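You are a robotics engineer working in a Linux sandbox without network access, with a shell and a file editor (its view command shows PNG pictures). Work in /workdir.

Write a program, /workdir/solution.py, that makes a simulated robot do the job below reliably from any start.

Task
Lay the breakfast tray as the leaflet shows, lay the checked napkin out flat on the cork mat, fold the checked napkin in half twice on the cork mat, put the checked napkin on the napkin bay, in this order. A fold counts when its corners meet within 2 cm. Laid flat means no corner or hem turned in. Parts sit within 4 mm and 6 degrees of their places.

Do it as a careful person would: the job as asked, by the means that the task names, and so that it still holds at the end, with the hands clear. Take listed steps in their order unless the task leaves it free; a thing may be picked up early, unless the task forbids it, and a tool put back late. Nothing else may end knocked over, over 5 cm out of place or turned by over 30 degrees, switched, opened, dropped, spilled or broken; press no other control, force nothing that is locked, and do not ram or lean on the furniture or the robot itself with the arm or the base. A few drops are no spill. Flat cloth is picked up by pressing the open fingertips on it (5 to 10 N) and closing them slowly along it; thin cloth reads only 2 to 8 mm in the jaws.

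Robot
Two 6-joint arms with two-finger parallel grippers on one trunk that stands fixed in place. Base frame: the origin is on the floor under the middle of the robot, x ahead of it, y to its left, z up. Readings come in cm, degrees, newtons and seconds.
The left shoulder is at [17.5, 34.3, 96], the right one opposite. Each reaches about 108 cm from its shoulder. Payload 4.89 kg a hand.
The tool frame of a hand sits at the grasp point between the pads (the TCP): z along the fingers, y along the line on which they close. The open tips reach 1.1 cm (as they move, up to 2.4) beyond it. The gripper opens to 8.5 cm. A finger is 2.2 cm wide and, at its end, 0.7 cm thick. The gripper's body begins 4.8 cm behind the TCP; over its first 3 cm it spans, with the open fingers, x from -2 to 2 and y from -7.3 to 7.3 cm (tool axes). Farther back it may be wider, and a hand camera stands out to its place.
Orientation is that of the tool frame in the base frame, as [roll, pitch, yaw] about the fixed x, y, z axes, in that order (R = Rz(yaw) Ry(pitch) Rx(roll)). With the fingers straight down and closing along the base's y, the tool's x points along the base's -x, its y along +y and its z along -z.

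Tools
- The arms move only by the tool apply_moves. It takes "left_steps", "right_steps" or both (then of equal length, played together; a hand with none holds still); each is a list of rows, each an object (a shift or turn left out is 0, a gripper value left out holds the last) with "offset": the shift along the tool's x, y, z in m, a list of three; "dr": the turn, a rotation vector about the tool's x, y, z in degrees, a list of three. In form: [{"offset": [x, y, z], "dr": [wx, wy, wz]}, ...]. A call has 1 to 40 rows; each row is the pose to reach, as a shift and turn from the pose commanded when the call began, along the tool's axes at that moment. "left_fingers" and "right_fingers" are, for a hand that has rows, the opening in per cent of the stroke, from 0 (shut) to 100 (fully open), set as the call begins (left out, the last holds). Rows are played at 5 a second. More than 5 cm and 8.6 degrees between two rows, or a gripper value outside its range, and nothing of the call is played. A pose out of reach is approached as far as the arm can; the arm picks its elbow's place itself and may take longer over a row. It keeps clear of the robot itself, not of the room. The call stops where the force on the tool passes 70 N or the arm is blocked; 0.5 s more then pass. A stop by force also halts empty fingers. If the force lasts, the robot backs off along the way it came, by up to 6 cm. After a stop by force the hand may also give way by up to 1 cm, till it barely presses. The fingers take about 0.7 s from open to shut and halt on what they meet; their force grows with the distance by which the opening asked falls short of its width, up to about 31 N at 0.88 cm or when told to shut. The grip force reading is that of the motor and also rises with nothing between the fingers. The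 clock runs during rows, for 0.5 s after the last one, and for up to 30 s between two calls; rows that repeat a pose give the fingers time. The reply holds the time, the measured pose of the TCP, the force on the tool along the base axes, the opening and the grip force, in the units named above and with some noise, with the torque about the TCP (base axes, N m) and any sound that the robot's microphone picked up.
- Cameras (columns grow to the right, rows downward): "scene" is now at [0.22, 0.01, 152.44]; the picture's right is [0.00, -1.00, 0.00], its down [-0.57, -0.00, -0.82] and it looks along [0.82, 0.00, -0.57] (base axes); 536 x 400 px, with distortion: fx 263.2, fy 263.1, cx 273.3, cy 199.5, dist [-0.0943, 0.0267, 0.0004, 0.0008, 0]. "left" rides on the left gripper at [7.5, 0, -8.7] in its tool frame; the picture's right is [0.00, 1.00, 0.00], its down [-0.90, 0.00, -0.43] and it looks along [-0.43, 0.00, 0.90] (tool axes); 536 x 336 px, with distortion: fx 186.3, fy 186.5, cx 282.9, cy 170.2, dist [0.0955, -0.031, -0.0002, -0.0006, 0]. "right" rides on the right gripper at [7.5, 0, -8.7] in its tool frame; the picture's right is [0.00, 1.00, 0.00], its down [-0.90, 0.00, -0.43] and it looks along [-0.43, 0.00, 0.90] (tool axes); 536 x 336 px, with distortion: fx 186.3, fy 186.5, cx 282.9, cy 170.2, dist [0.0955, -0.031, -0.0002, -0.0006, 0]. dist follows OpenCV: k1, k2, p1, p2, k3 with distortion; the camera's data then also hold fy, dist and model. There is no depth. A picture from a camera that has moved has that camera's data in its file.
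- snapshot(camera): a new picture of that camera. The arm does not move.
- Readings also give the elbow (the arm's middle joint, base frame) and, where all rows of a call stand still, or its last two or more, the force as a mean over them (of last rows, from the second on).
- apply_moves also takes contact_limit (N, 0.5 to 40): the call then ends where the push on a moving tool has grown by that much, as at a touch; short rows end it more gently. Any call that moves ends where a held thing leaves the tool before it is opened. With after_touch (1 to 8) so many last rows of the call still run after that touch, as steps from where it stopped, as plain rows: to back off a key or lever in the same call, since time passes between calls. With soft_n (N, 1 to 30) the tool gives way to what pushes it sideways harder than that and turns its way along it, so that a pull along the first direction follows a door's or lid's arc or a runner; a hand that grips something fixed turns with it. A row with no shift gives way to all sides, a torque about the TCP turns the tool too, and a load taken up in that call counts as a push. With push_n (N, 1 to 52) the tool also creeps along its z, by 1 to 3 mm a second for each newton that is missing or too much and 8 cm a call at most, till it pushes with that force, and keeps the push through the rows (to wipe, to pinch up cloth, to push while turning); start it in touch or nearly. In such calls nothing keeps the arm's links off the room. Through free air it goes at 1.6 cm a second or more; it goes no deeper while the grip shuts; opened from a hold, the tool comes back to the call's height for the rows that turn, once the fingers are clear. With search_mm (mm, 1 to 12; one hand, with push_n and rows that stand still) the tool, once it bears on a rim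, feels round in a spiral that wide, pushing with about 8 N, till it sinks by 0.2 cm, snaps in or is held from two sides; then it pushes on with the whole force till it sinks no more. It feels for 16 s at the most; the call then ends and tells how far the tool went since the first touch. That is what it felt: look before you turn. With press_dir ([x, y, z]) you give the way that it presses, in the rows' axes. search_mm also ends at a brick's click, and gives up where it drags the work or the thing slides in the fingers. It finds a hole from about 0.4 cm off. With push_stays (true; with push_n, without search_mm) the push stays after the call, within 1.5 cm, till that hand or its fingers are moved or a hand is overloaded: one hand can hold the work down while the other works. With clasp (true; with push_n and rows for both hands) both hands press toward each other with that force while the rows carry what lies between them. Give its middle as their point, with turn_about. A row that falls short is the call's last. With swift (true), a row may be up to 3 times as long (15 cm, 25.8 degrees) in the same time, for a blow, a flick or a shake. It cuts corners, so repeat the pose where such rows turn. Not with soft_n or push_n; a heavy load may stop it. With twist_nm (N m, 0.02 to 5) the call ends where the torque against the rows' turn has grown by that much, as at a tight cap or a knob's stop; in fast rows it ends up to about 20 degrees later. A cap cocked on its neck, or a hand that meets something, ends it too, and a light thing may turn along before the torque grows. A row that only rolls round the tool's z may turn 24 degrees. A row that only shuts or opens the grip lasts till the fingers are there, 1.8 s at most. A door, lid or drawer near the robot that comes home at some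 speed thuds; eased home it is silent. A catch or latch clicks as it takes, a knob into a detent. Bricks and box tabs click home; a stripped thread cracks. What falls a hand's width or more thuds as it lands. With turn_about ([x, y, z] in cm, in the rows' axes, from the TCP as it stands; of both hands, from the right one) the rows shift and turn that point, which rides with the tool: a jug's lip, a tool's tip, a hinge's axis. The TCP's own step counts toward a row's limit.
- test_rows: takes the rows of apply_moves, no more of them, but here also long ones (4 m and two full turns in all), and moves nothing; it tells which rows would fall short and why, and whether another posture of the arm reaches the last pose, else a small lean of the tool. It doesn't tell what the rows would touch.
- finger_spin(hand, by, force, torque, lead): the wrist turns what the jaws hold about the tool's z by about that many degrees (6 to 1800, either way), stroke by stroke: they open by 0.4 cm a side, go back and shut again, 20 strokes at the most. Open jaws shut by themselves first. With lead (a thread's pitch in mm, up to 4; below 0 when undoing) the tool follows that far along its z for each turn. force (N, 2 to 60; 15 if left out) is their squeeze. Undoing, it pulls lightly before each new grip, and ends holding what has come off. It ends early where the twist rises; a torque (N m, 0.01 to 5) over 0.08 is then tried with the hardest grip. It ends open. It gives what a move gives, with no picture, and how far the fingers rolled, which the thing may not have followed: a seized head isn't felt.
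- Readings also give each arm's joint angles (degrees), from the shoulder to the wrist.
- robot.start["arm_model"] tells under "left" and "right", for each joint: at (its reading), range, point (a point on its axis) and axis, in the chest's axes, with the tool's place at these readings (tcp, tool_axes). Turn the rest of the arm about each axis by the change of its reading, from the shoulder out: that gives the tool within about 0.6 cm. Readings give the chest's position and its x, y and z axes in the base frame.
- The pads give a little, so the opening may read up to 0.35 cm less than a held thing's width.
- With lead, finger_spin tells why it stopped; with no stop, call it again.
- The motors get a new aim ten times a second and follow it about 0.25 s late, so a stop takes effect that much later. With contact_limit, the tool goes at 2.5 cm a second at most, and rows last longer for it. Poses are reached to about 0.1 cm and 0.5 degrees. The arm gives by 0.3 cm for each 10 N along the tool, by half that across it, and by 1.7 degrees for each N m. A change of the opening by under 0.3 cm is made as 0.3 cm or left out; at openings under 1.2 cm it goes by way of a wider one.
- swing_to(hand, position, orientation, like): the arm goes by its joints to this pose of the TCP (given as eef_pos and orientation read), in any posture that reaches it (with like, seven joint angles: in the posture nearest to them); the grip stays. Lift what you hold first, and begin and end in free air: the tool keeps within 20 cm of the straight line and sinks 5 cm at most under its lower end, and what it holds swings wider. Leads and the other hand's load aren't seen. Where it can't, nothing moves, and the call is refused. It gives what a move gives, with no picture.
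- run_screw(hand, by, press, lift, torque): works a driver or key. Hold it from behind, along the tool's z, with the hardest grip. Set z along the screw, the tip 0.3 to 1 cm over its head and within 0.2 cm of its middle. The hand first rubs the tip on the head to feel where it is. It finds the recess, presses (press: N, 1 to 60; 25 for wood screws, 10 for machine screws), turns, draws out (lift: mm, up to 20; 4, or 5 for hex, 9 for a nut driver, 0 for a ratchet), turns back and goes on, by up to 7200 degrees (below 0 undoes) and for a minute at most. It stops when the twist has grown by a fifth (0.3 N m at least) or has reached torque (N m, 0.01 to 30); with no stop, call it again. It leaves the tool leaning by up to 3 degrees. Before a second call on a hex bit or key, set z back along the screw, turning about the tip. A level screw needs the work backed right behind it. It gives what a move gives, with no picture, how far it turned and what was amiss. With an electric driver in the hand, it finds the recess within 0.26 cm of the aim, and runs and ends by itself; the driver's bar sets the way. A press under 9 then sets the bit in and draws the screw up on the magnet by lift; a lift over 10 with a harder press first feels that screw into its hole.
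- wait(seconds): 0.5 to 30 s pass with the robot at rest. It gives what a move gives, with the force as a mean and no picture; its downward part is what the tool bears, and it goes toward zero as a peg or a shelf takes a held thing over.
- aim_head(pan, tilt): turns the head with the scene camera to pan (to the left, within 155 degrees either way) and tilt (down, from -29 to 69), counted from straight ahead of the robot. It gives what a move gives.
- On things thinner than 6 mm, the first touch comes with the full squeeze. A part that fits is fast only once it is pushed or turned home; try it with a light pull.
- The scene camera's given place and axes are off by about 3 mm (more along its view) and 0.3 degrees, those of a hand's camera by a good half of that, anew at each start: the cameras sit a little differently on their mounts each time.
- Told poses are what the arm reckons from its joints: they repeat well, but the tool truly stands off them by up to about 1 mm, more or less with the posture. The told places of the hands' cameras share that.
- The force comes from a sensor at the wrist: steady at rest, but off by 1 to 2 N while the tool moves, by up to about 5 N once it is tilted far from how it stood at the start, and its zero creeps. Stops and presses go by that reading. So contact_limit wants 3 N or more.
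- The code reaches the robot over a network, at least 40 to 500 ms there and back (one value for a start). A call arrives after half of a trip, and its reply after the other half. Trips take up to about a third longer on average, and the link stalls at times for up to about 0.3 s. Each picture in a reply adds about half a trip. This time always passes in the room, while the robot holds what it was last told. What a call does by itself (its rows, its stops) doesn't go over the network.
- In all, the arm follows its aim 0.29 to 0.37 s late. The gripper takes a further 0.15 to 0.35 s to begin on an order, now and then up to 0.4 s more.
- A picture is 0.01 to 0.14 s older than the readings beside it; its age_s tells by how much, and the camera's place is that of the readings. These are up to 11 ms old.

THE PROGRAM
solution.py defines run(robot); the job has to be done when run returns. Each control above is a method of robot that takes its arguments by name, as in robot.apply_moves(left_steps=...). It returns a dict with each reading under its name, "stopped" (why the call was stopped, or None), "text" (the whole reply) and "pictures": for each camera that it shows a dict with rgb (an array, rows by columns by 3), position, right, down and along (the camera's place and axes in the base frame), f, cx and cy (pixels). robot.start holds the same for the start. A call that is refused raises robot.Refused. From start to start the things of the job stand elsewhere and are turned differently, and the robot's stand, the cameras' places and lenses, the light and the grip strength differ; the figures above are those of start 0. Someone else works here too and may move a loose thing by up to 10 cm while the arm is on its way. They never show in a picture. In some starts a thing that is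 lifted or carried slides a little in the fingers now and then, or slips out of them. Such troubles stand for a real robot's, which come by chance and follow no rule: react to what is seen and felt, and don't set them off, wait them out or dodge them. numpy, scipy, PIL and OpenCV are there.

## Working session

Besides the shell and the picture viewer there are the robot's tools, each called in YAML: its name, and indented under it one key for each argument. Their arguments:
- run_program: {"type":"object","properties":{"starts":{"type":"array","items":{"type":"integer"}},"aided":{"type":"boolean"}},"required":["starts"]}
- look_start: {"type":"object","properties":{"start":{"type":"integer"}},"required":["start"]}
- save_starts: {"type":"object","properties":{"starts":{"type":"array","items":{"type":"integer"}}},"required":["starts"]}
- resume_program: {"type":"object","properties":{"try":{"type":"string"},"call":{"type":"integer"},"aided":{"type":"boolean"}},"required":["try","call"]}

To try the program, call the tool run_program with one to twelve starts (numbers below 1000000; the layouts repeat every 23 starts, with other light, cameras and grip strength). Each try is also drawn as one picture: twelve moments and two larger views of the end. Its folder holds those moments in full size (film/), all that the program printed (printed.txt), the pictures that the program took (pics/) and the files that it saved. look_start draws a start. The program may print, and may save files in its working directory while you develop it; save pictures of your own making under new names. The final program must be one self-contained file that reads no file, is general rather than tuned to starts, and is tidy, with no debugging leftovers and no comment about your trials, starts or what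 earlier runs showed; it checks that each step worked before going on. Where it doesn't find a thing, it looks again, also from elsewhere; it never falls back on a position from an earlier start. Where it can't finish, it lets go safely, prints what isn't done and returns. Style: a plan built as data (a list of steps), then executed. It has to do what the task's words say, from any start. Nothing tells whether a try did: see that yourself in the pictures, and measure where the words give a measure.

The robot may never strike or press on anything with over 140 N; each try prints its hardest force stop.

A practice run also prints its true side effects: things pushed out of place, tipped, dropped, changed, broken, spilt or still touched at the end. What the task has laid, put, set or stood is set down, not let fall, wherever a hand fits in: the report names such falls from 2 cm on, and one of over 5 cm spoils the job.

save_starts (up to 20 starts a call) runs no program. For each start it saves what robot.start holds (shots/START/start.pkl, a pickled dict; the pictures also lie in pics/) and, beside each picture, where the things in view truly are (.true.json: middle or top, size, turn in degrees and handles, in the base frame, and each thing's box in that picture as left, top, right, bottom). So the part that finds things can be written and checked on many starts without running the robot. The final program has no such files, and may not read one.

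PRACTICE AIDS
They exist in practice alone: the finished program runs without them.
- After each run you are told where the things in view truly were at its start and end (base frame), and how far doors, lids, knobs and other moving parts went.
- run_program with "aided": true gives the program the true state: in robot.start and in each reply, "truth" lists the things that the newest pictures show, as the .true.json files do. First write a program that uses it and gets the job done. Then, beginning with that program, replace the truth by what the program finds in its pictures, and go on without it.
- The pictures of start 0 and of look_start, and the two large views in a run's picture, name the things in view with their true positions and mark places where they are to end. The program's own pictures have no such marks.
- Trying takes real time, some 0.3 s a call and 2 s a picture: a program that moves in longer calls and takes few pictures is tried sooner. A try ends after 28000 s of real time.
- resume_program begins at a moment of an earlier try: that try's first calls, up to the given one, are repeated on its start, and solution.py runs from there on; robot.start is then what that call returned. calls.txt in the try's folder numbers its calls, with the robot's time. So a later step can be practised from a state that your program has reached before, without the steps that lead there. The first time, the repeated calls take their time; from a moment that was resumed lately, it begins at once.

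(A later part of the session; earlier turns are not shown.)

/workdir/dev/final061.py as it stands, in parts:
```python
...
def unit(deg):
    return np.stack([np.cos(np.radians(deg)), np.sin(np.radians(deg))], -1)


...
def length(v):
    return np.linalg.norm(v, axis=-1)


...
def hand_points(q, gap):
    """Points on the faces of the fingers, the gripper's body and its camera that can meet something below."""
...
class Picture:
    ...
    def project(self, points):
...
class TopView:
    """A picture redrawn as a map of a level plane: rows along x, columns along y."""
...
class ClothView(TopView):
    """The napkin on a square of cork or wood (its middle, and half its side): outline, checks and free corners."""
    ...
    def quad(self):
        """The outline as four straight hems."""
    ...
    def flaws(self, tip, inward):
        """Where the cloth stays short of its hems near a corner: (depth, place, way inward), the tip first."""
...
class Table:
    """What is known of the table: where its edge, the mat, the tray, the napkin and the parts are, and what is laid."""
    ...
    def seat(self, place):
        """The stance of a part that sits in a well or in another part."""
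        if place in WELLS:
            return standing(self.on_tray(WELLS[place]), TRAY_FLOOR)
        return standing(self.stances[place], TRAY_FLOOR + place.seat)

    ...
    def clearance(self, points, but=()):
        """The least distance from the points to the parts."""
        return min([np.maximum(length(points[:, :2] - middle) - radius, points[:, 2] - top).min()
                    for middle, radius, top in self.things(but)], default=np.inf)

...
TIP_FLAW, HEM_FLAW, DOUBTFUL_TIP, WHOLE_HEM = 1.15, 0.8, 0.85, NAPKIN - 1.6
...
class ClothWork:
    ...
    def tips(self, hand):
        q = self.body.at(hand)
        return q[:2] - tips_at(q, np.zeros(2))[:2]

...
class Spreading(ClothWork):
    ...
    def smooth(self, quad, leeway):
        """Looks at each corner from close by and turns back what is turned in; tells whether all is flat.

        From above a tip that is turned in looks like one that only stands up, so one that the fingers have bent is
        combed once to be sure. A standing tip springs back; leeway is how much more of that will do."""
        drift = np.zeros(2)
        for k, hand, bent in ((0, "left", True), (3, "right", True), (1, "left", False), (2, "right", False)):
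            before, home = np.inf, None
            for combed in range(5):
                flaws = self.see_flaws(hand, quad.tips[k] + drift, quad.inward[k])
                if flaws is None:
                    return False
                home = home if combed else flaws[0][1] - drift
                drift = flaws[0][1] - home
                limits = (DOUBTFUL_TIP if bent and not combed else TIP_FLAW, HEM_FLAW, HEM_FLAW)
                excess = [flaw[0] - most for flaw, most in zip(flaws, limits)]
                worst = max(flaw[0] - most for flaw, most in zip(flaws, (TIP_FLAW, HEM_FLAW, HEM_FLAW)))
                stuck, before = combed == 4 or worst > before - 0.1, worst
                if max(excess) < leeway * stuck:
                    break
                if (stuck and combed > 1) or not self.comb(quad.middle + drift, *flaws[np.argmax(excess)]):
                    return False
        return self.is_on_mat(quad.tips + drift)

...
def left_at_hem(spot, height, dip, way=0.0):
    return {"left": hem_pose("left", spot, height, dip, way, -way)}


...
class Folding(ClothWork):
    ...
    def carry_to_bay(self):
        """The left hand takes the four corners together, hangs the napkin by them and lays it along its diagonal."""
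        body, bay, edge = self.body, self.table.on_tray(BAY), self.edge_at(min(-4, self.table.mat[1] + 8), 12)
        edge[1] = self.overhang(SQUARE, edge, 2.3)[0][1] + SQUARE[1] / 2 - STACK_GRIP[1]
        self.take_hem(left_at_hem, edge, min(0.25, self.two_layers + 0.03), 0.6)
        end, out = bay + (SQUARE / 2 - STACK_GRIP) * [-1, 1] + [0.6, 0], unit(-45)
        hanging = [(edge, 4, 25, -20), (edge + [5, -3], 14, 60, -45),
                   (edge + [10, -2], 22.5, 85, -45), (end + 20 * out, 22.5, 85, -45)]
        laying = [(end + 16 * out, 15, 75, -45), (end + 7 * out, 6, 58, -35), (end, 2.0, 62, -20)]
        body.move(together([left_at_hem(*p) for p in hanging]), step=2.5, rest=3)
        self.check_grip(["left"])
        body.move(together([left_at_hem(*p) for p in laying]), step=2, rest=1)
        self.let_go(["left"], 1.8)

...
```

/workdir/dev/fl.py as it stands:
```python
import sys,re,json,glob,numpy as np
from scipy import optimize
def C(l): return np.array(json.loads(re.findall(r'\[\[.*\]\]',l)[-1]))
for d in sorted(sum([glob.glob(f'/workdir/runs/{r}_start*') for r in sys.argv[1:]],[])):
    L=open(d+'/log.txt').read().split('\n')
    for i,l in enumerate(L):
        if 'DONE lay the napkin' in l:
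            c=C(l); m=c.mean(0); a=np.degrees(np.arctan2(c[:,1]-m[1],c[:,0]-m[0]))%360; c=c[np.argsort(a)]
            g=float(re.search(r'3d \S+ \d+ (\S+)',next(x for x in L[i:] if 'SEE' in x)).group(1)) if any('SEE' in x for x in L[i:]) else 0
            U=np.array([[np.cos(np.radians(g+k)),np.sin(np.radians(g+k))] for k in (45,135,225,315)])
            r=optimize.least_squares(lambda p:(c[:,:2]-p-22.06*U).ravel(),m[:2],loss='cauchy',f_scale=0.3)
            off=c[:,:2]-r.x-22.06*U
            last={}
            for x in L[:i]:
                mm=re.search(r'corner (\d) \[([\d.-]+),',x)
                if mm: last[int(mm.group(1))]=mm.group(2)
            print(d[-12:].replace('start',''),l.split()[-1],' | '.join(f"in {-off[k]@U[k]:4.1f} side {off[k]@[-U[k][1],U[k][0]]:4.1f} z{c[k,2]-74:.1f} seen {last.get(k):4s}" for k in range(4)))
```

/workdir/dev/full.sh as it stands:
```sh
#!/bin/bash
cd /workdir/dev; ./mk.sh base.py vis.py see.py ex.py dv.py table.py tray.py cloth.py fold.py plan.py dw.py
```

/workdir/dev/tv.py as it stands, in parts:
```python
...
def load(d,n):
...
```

View /tmp/a.png

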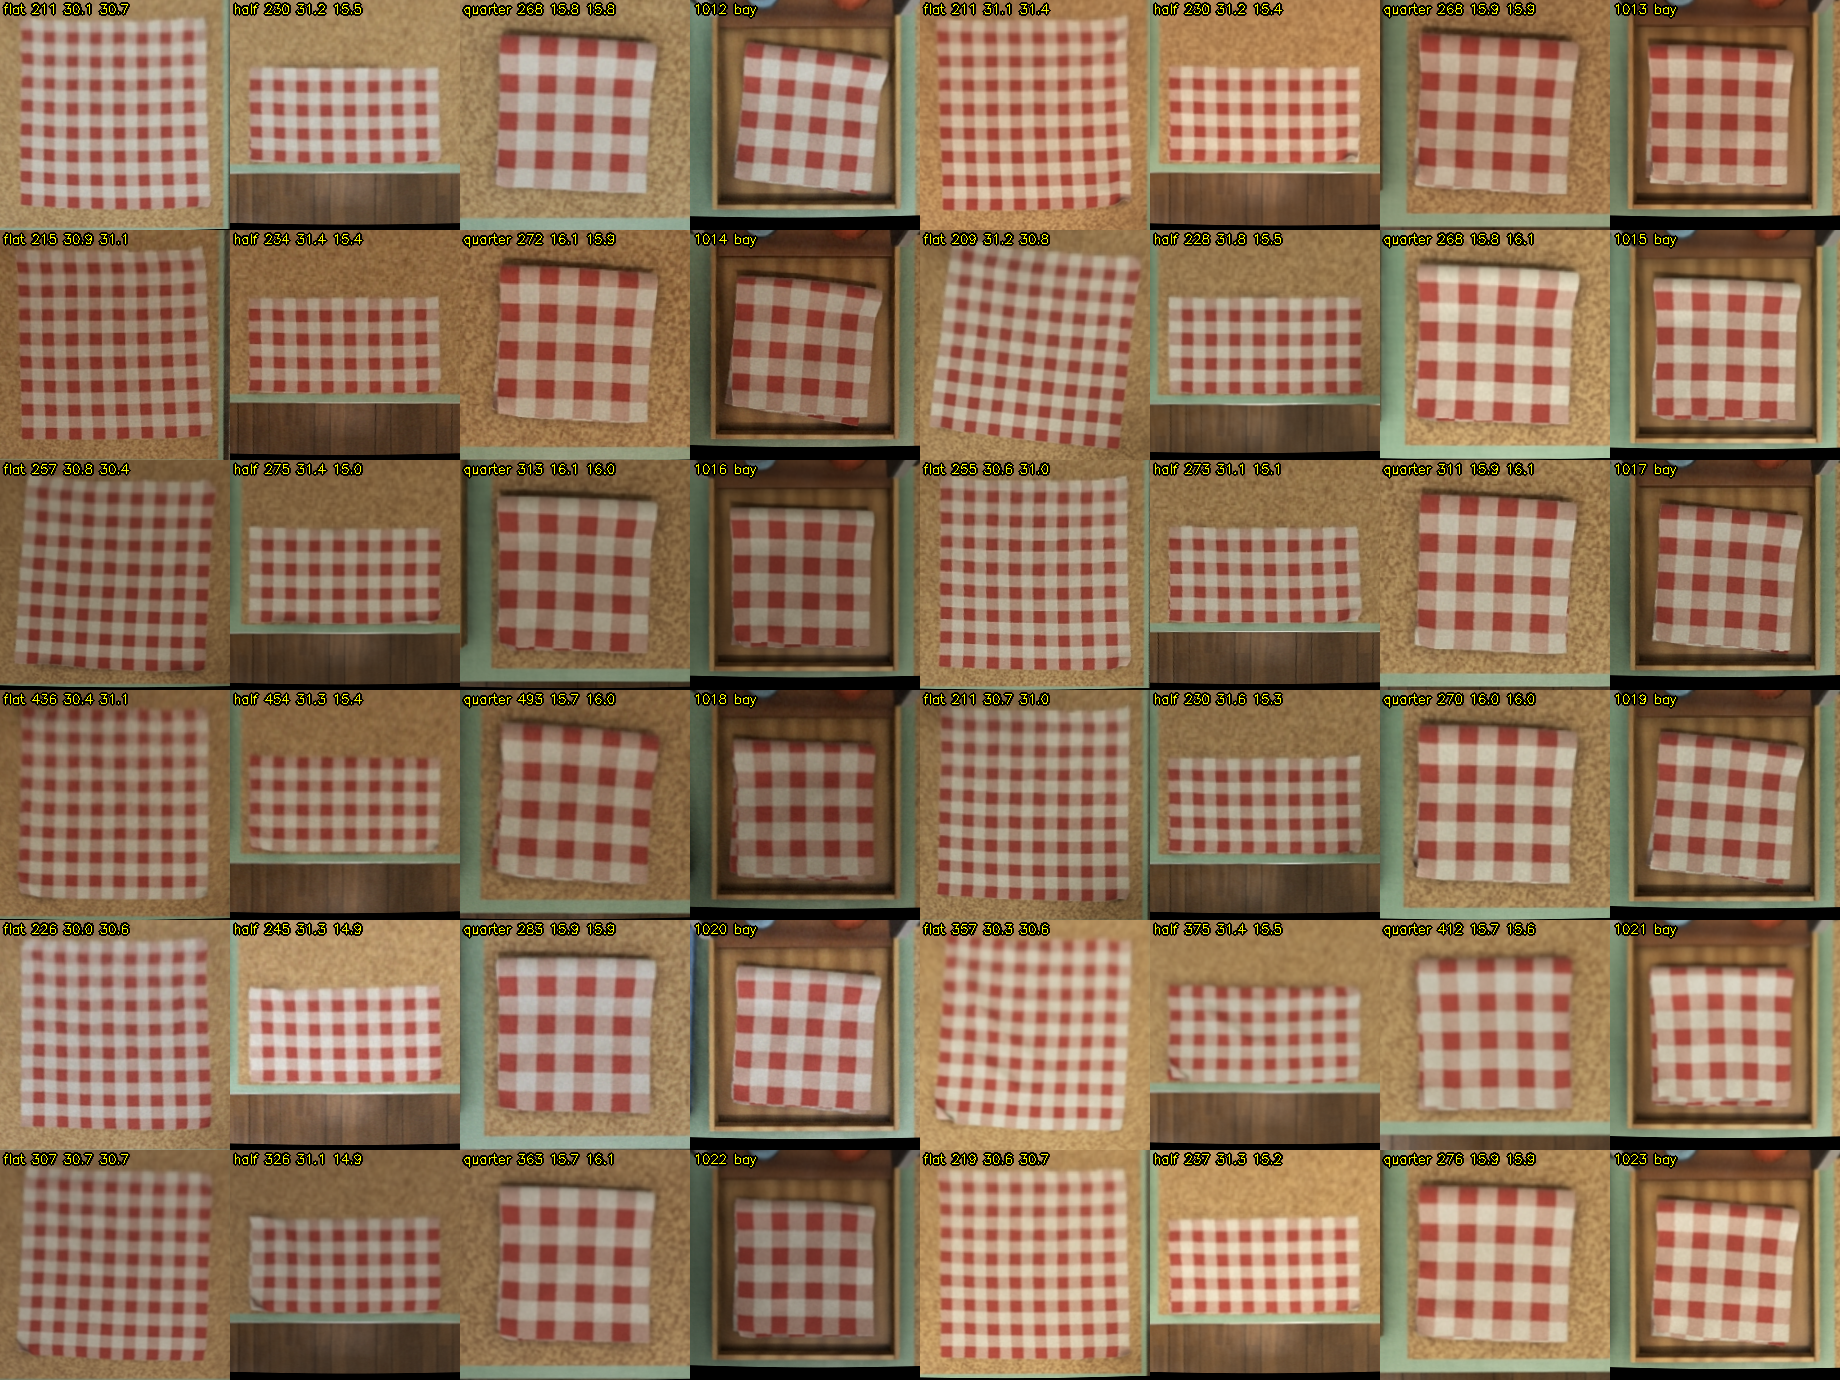

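```bash
cd /workdir/dev; cat > st2.py <<'E'
"""close-ups of the last corner looks before the first fold; args: out run_start:flatPic ..."""
import sys,glob,cv2,numpy as np
from tv import S,load
MAT={}
for m,ls in (((85,-7),(0,2,5,9,10,14,16,17,20)),((85,-12),(1,4,8,11,12)),((85,-17),(3,7,19,21)),((85,-2),(13,22)),((85,3),(18,)),((90,-12),(6,15))):
    for l in ls: MAT[l]=np.array(m,float)
rows=[]
for a in sys.argv[2:]:
    d,n=a.split(':'); s=int(d.split('start')[1]); M=MAT[s%23]
    q=S.ClothView(load(d,n+'L')[0],M).quad()
    fs=[f.split('/')[-1] for f in sorted(glob.glob(f'/workdir/runs/{d}/pics/*_[lr]*.png')) if int(f.split('/')[-1][:3])<int(n)][::-1][:10]
    row=[]
    for k in range(4):
        for f in fs:
            pic,_=load(d,f[:3]+f[4].upper())
            if S.length(pic.pos-np.r_[q.tips[k]+2*q.inward[k],74])<25.5 and S.length(pic.project(np.r_[q.tips[k]+2*q.inward[k],74][None])[0]-[283,110])<60: break
        v=S.TopView(pic,q.tips[k]+2*q.inward[k],5,74.1,10/220); im=np.ascontiguousarray(v.rgb[:220,:220][::-1,::-1,::-1])
        fl=S.ClothView(pic,M,q.tips[k]+5*q.inward[k],14.0,0.08).flaws(q.tips[k],q.inward[k])
        lab=f'{s} {f[:5]} k{k} {fl and round(fl[0][0],2)}'
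        cv2.putText(im,lab,(3,13),0,0.42,(0,0,0),3);cv2.putText(im,lab,(3,13),0,0.42,(0,255,255),1); row.append(im)
    rows.append(np.hstack(row))
while len(rows)%2: rows.append(rows[0]*0)
cv2.imwrite(sys.argv[1],np.vstack([np.hstack(rows[k:k+2]) for k in range(0,len(rows),2)]))
E
python3 st2.py /tmp/a.png $(python3 st.py 061 /tmp/b.png | awk '{print "061_start"$1":"$2}'); python3 fl.py 060 058
```

```text
058_318 0.98 in  0.3 side -0.3 z1.4 seen 0.64 | in  0.0 side -0.3 z0.1 seen 0.22 | in -0.1 side  0.0 z0.3 seen 0.37 | in  0.7 side  0.5 z0.7 seen 0.99
058_318 0.98 in  0.8 side -0.4 z1.1 seen 1.04 | in  0.1 side -0.0 z0.1 seen 0.02 | in  0.2 side  0.2 z0.1 seen 0.84 | in  0.4 side  0.3 z0.3 seen 0.87
058_319 0.99 in  0.3 side -0.1 z1.2 seen 0.82 | in  0.2 side -0.1 z0.1 seen 0.73 | in  0.2 side -0.0 z0.1 seen 0.59 | in  0.8 side  0.6 z1.0 seen 0.82
058_319 0.98 in  0.2 side -0.4 z0.1 seen 0.62 | in  0.1 side -0.0 z1.0 seen 0.85 | in -0.0 side -0.1 z0.4 seen 0.62 | in  0.5 side  0.2 z0.5 seen 0.57
058_320 0.99 in  0.3 side  0.1 z0.8 seen 0.68 | in  0.5 side  0.1 z0.9 seen 0.89 | in  0.3 side -0.1 z1.0 seen 0.78 | in  1.2 side  0.3 z1.2 seen 0.92
058_321 0.98 in  0.6 side -0.5 z1.2 seen 0.79 | in  0.0 side -0.0 z0.1 seen 0.22 | in  0.1 side  0.1 z0.1 seen 0.93 | in  0.6 side  0.1 z1.1 seen 1.08
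058_321 0.98 in  0.9 side -0.5 z1.7 seen 1.04 | in  0.7 side  0.2 z0.7 seen 0.83 | in  0.2 side  0.1 z0.6 seen 0.8  | in  0.3 side  0.0 z0.1 seen 0.86
058_322 0.96 in  0.7 side -0.7 z0.6 seen 0.54 | in  1.1 side  0.3 z0.1 seen 0.67 | in -0.9 side -1.1 z0.7 seen 0.34 | in  1.2 side -1.2 z1.2 seen 0.99
058_323 0.97 in  0.9 side  0.0 z1.2 seen 1.01 | in  0.1 side -0.1 z0.1 seen 0.42 | in  0.5 side  0.5 z1.2 seen 0.96 | in  0.7 side  0.5 z1.0 seen 0.89
058_323 0.98 in  0.2 side -0.1 z0.5 seen 0.77 | in  0.1 side -0.0 z1.2 seen 0.82 | in  0.6 side  0.1 z0.9 seen 0.24 | in  1.0 side  0.7 z1.1 seen 1.08
058_324 0.97 in  0.8 side -0.6 z1.3 seen 1.05 | in  0.1 side -0.1 z0.1 seen 0.09 | in  0.3 side  0.4 z0.1 seen 0.87 | in  0.7 side  0.0 z0.9 seen 0.69
058_324 0.98 in  0.8 side -0.7 z0.8 seen 1.03 | in  0.2 side -0.2 z0.1 seen 0.55 | in  0.1 side  0.1 z0.3 seen 0.18 | in  0.6 side  0.3 z1.1 seen 0.81
058_325 0.97 in  0.5 side  0.1 z1.1 seen 0.92 | in  0.1 side  0.1 z0.1 seen 0.08 | in  0.5 side -0.0 z0.1 seen 0.94 | in  0.5 side  0.5 z0.6 seen 0.67
058_325 0.98 in  0.5 side -0.5 z0.9 seen 0.77 | in  0.4 side  0.3 z0.1 seen 0.67 | in  0.1 side -0.0 z0.4 seen 0.69 | in  0.5 side -0.0 z1.3 seen 0.87
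058_327 0.98 in  0.6 side -0.4 z1.4 seen 0.73 | in  0.1 side -0.1 z0.1 seen 0.2  | in  0.1 side  0.1 z0.1 seen 0.78 | in  0.7 side  0.2 z0.9 seen 0.94
058_327 0.98 in  0.9 side -0.6 z1.0 seen 0.84 | in  1.0 side  0.4 z1.1 seen 0.51 | in  0.0 side  0.0 z0.1 seen 1.03 | in  0.2 side  0.2 z0.1 seen 0.93
058_328 0.98 in  0.2 side  0.2 z0.1 seen 1.14 | in -0.1 side -0.1 z0.1 seen 0.25 | in -0.0 side  0.6 z0.1 seen 0.17 | in  0.9 side  0.9 z1.1 seen 0.94
058_328 0.98 in  1.1 side -0.5 z1.6 seen 0.98 | in  0.2 side -0.4 z0.1 seen 0.4  | in -0.1 side  0.1 z0.1 seen 0.29 | in  0.7 side  0.6 z0.7 seen 0.96
058_329 0.97 in  0.9 side -0.0 z1.0 seen 1.11 | in  0.1 side -0.1 z0.1 seen 0.22 | in  0.2 side  0.3 z0.1 seen 1.06 | in  0.6 side  0.4 z0.7 seen 0.79
058_329 0.98 in  0.7 side -0.4 z1.1 seen 1.03 | in  0.0 side -0.1 z0.7 seen 0.26 | in -0.1 side  0.2 z0.1 seen 0.49 | in  0.2 side  0.2 z0.6 seen 0.47
60_1002 0.96 in  1.6 side -0.2 z1.0 seen 0.66 | in  0.7 side  0.3 z1.0 seen 1.03 | in  0.1 side  0.0 z0.1 seen 0.64 | in  0.7 side -0.1 z1.3 seen 0.99
60_1002 0.97 in  0.6 side  0.2 z1.5 seen 0.58 | in  0.2 side -0.1 z0.9 seen 0.93 | in  0.4 side -0.4 z0.1 seen 0.52 | in  0.7 side  0.4 z0.8 seen 0.9 
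60_1010 0.97 in  0.6 side  1.2 z1.4 seen 0.95 | in -0.5 side  0.6 z0.1 seen 0.21 | in -0.0 side  0.2 z0.1 seen 0.63 | in  1.2 side  1.2 z0.4 seen 0.73
60_1010 0.98 in  0.6 side -0.1 z0.9 seen 0.81 | in -0.1 side  0.2 z0.1 seen 0.41 | in  0.4 side  0.2 z0.1 seen 0.54 | in  0.8 side  1.1 z1.4 seen 0.96
60_1010 0.99 in  0.3 side  0.1 z1.2 seen 0.84 | in  0.1 side  0.1 z0.1 seen 0.62 | in  0.4 side -0.4 z0.1 seen 0.72 | in  0.3 side  0.6 z1.0 seen 0.53
060_319 0.98 in  0.1 side  0.1 z1.2 seen 0.8  | in -0.1 side  0.1 z0.1 seen 0.2  | in  0.7 side  0.9 z0.1 seen 0.91 | in  0.5 side  1.2 z0.7 seen 0.64
060_319 0.99 in  0.7 side -0.8 z1.1 seen 0.92 | in  0.2 side -0.3 z0.1 seen 0.37 | in -0.2 side  0.0 z0.1 seen 0.43 | in  0.7 side -0.2 z1.5 seen 1.17
060_319 0.99 in  0.9 side -0.3 z1.1 seen 1.07 | in  0.2 side -0.0 z0.1 seen 0.6  | in  0.1 side  0.0 z0.1 seen 0.72 | in  0.4 side  0.3 z0.8 seen 0.71
060_320 0.97 in  0.2 side -0.6 z0.6 seen 0.72 | in  1.8 side -0.1 z0.4 seen 1.01 | in -0.0 side -0.1 z0.1 seen 0.48 | in  0.8 side -0.0 z1.4 seen 1.25
060_320 0.99 in  0.7 side -0.4 z1.0 seen 0.85 | in  0.4 side  0.0 z0.1 seen 0.62 | in  0.3 side  0.1 z0.1 seen 0.91 | in  0.4 side  0.1 z1.0 seen 0.85
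060_322 0.97 in  0.6 side -0.7 z0.3 seen 0.9  | in  0.3 side -0.5 z0.1 seen 0.01 | in  0.1 side -0.1 z0.4 seen 0.38 | in  0.1 side -0.4 z0.1 seen 0.84
060_322 0.98 in  0.6 side -0.6 z1.0 seen 1.14 | in  0.6 side -0.7 z1.1 seen 0.93 | in  0.3 side  0.3 z0.2 seen 0.64 | in  0.6 side  0.2 z1.3 seen 0.79
060_325 0.98 in  0.2 side -1.5 z0.1 seen 0.88 | in  0.4 side -1.0 z0.1 seen 0.48 | in  0.0 side -0.1 z0.1 seen 0.24 | in -0.0 side -0.3 z0.9 seen 1.2 
060_325 0.98 in  0.7 side  0.7 z1.6 seen 0.91 | in  0.2 side  0.3 z0.7 seen 0.73 | in  0.4 side  0.3 z0.8 seen 0.96 | in  0.8 side  0.8 z0.4 seen 1.03
060_325 0.99 in  0.5 side -0.3 z1.4 seen 0.68 | in  0.3 side  0.2 z0.3 seen 0.56 | in  0.4 side  0.1 z0.7 seen 1.1  | in  0.3 side  0.1 z0.3 seen 0.85
060_326 0.98 in -0.3 side  0.5 z0.1 seen 0.75 | in  0.1 side  0.2 z0.4 seen 0.22 | in  0.5 side  0.5 z0.7 seen 0.81 | in  1.3 side  1.3 z1.0 seen 1.01
060_326 0.98 in -0.8 side  1.1 z0.9 seen 0.7  | in  0.3 side  0.2 z0.1 seen 0.54 | in  1.7 side  1.5 z0.1 seen 0.8  | in -0.3 side  2.8 z0.9 seen 0.49
060_326 0.92 in  0.3 side  0.2 z0.1 seen 1.06 | in  2.0 side -1.2 z0.1 seen 0.51 | in  0.7 side  0.2 z0.1 seen 0.94 | in  1.3 side  1.2 z0.6 seen 0.88
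060_330 0.98 in  0.2 side -0.3 z0.4 seen 0.83 | in  0.3 side -0.2 z0.1 seen 0.15 | in  0.1 side -0.1 z0.5 seen 0.61 | in  0.8 side  0.2 z1.3 seen 0.75
060_330 0.94 in  1.5 side  1.9 z0.1 seen 0.69 | in  0.8 side -0.0 z0.1 seen 0.57 | in -0.1 side -0.0 z0.1 seen 0.42 | in  1.0 side  1.0 z0.1 seen 0.68
060_330 0.98 in  0.6 side -0.4 z0.6 seen 0.83 | in  0.6 side -0.4 z1.0 seen 0.82 | in  0.3 side -0.1 z0.2 seen 0.54 | in  1.1 side  0.0 z1.5 seen 1.01
060_331 0.99 in  0.4 side -0.0 z1.2 seen 0.69 | in  0.0 side -0.0 z0.1 seen 0.1  | in  0.3 side  0.2 z0.1 seen 0.96 | in  0.5 side  0.5 z0.5 seen 0.72
060_331 0.99 in  0.3 side -0.1 z1.1 seen 0.73 | in -0.1 side  0.2 z0.1 seen 0.27 | in  0.5 side  0.4 z0.1 seen 0.59 | in  0.2 side  0.9 z1.1 seen 0.81
060_331 0.98 in  0.2 side -0.1 z1.0 seen 0.66 | in  0.2 side -0.2 z0.1 seen 0.53 | in  0.1 side -0.0 z0.1 seen 0.6  | in  0.8 side  0.5 z1.1 seen 1.01
060_333 0.98 in  0.0 side  0.6 z1.1 seen 0.6  | in  0.1 side  0.2 z0.1 seen 0.01 | in  0.4 side  0.6 z0.1 seen 0.98 | in  0.8 side  1.0 z0.1 seen 1.01
060_333 0.98 in  1.1 side -0.4 z1.1 seen 1.02 | in  0.2 side -0.1 z0.1 seen 0.51 | in  0.3 side -0.0 z0.1 seen 0.92 | in  0.2 side -0.1 z0.3 seen 0.79
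```

View /tmp/a.png

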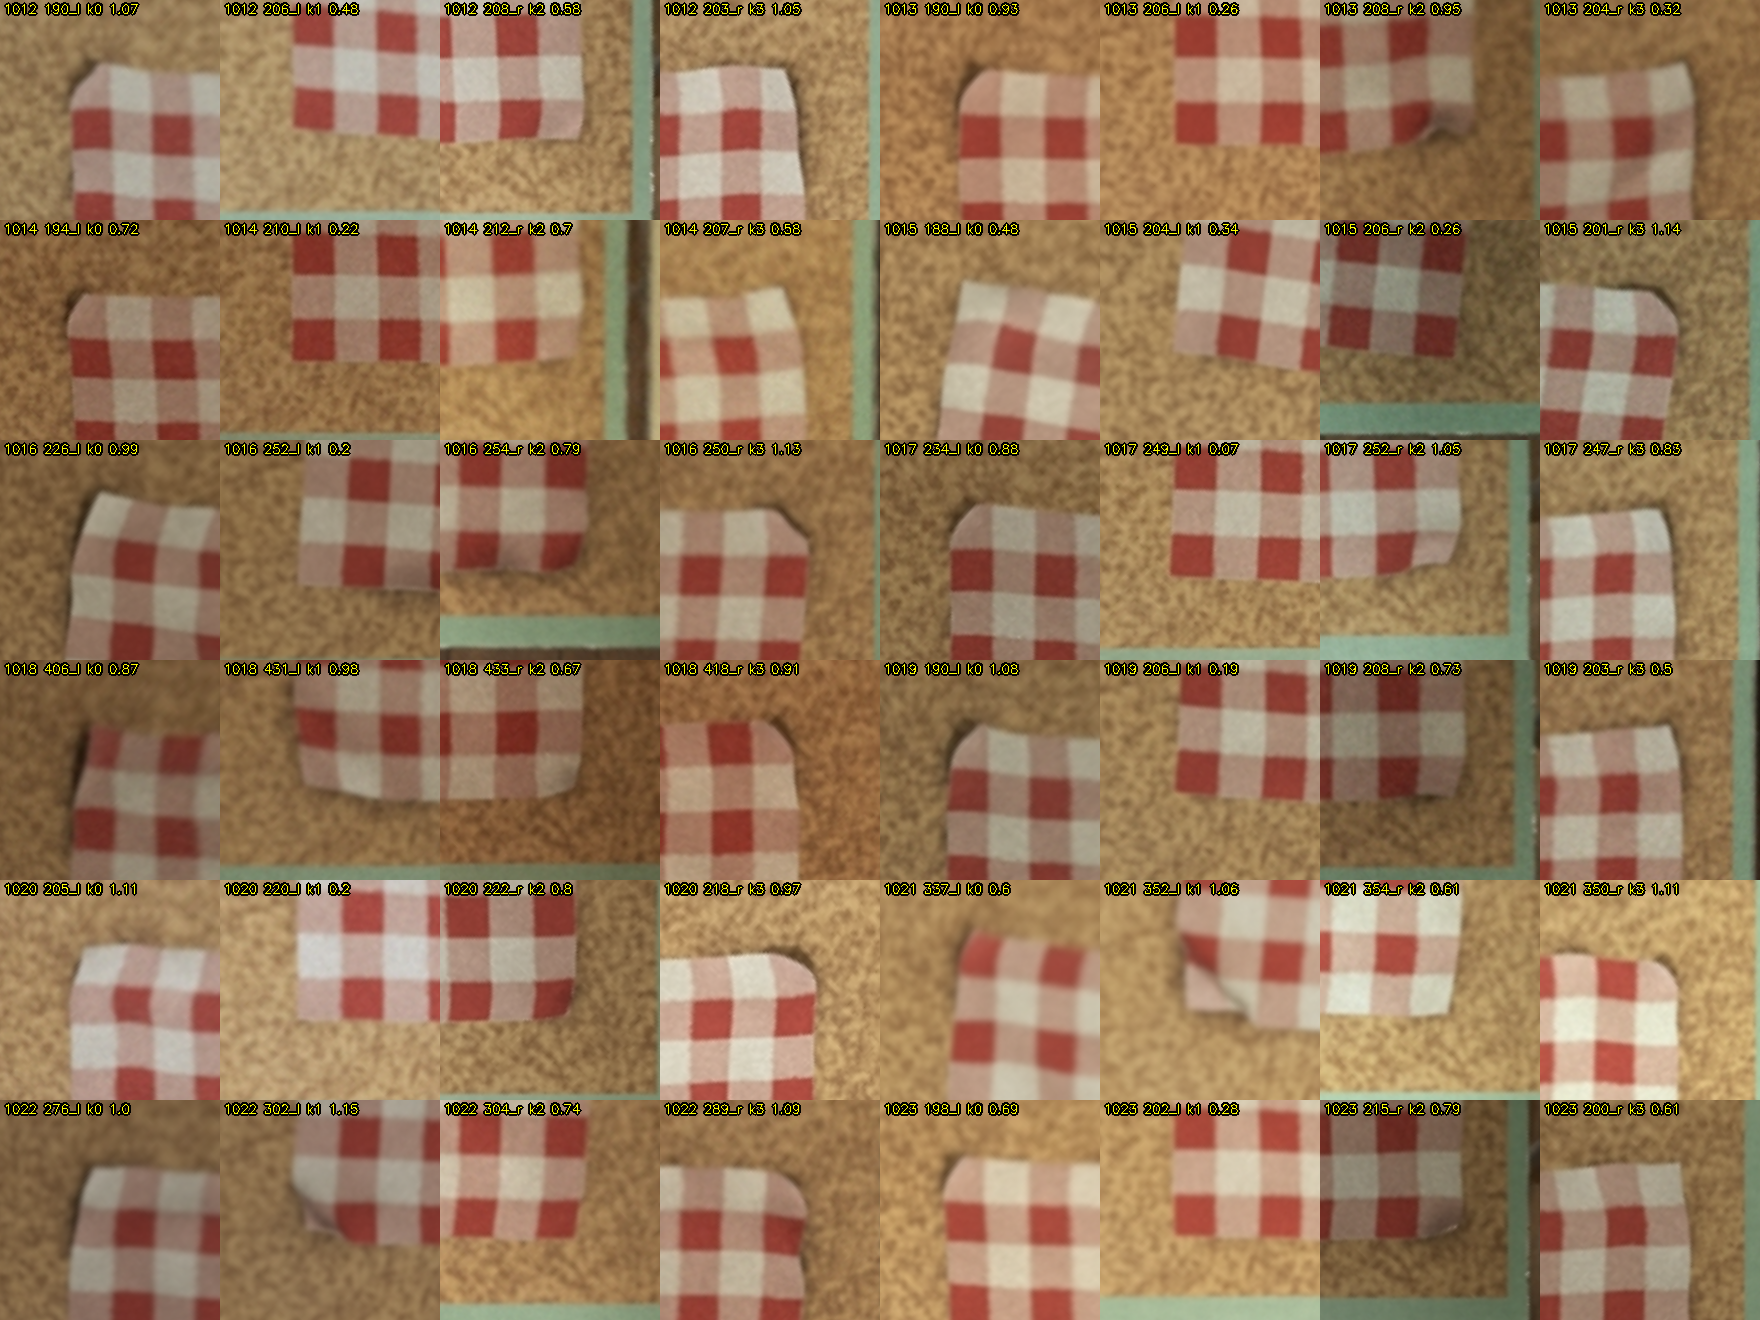

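```bash
cd /workdir/dev; python3 - <<'E'
s=open('cloth.py').read()
s=s.replace('''        From above a tip that is turned in looks like one that only stands up, so one that the fingers have bent is
        combed once to be sure. A standing tip springs back; leeway is how much more of that will do."""''','''        From above a tip that is turned in looks like one that only stands up, so a doubtful one is combed once to
        be sure. A standing tip springs back; leeway is how much more of that will do."""''')
s=s.replace('''for k, hand, bent in ((0, "left", True), (3, "right", True), (1, "left", False), (2, "right", False)):''','''for k, hand in ((0, "left"), (3, "right"), (1, "left"), (2, "right")):''')
s=s.replace('''limits = (DOUBTFUL_TIP if bent and not combed else TIP_FLAW, HEM_FLAW, HEM_FLAW)''','''limits = (TIP_FLAW if combed else DOUBTFUL_TIP, HEM_FLAW, HEM_FLAW)''')
open('cloth.py','w').write(s)
s=open('fold.py').read()
s=s.replace('''* [-1, 1] + [0.6, 0], unit(-45)''','''* [-1, 1] + [0.9, -0.7], unit(-42)''')
s=s.replace('''(end + 20 * out, 22.5, 85, -45)]''','''(end + 20 * out, 22.5, 85, -42)]''')
s=s.replace('''laying = [(end + 16 * out, 15, 75, -45), (end + 7 * out, 6, 58, -35), (end, 2.0, 62, -20)]''','''laying = [(end + 16 * out, 15, 75, -42), (end + 7 * out, 6, 58, -32), (end, 2.0, 62, -17)]''')
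open('fold.py','w').write(s)
E
python3 fin.py; diff final061.py ../solution.py; cat > t28.py <<'E'
from tv import S
import numpy as np
for M in ((85,-7),(85,-17),(85,3),(90,-12),(90,-17),(90,3)):
    M=np.array(M,float); bay=M+[-8.4,34.5]
    end,out=bay+(S.SQUARE/2-S.STACK_GRIP)*[-1,1]+[0.9,-0.7],S.unit(-42)
    P=[(end+20*out,22.5,85,-42),(end + 16 * out, 15, 75, -42), (end + 7 * out, 6, 58, -32), (end, 2.0, 62, -17)]
    T=S.Table(); T.mat=M; T.tray=np.r_[M+[0,34.5],0]
    for p,pl in S.LEAFLET: T.stances[p]=T.seat(pl)
    qs=[S.left_at_hem(*p)['left'] for p in P]
    print(M,[round(T.clearance(S.hand_points(q,0.4)),1) for q in qs],[round(S.hand_points(q,1.8)[:,2].min(),1) for q in qs])
E
python3 t28.py
```

```text
unused ['_']
undefined []
1807 lines; over 120: 0 over 130: 0
1439,1440c1439,1440
<         From above a tip that is turned in looks like one that only stands up, so one that the fingers have bent is
<         combed once to be sure. A standing tip springs back; leeway is how much more of that will do."""
---
>         From above a tip that is turned in looks like one that only stands up, so a doubtful one is combed once to
>         be sure. A standing tip springs back; leeway is how much more of that will do."""
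1442c1442
<         for k, hand, bent in ((0, "left", True), (3, "right", True), (1, "left", False), (2, "right", False)):
---
>         for k, hand in ((0, "left"), (3, "right"), (1, "left"), (2, "right")):
1450c1450
<                 limits = (DOUBTFUL_TIP if bent and not combed else TIP_FLAW, HEM_FLAW, HEM_FLAW)
---
>                 limits = (TIP_FLAW if combed else DOUBTFUL_TIP, HEM_FLAW, HEM_FLAW)
1733c1733
<         end, out = bay + (SQUARE / 2 - STACK_GRIP) * [-1, 1] + [0.6, 0], unit(-45)
---
>         end, out = bay + (SQUARE / 2 - STACK_GRIP) * [-1, 1] + [0.9, -0.7], unit(-42)
1735,1736c1735,1736
<                    (edge + [10, -2], 22.5, 85, -45), (end + 20 * out, 22.5, 85, -45)]
<         laying = [(end + 16 * out, 15, 75, -45), (end + 7 * out, 6, 58, -35), (end, 2.0, 62, -20)]
---
>                    (edge + [10, -2], 22.5, 85, -45), (end + 20 * out, 22.5, 85, -42)]
>         laying = [(end + 16 * out, 15, 75, -42), (end + 7 * out, 6, 58, -32), (end, 2.0, 62, -17)]
[85. -7.] [np.float64(13.0), np.float64(6.8), np.float64(11.5), np.float64(15.7)] [np.float64(95.6), np.float64(87.9), np.float64(78.6), np.float64(74.9)]
[ 85. -17.] [np.float64(13.0), np.float64(6.8), np.float64(11.5), np.float64(15.7)] [np.float64(95.6), np.float64(87.9), np.float64(78.6), np.float64(74.9)]
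[85.  3.] [np.float64(13.0), np.float64(6.8), np.float64(11.5), np.float64(15.7)] [np.float64(95.6), np.float64(87.9), np.float64(78.6), np.float64(74.9)]
[ 90. -12.] [np.float64(13.0), np.float64(6.8), np.float64(11.5), np.float64(15.7)] [np.float64(95.6), np.float64(87.9), np.float64(78.6), np.float64(74.9)]
[ 90. -17.] [np.float64(13.0), np.float64(6.8), np.float64(11.5), np.float64(15.7)] [np.float64(95.6), np.float64(87.9), np.float64(78.6), np.float64(74.9)]
[90.  3.] [np.float64(13.0), np.float64(6.8), np.float64(11.5), np.float64(15.7)] [np.float64(95.6), np.float64(87.9), np.float64(78.6), np.float64(74.9)]
```

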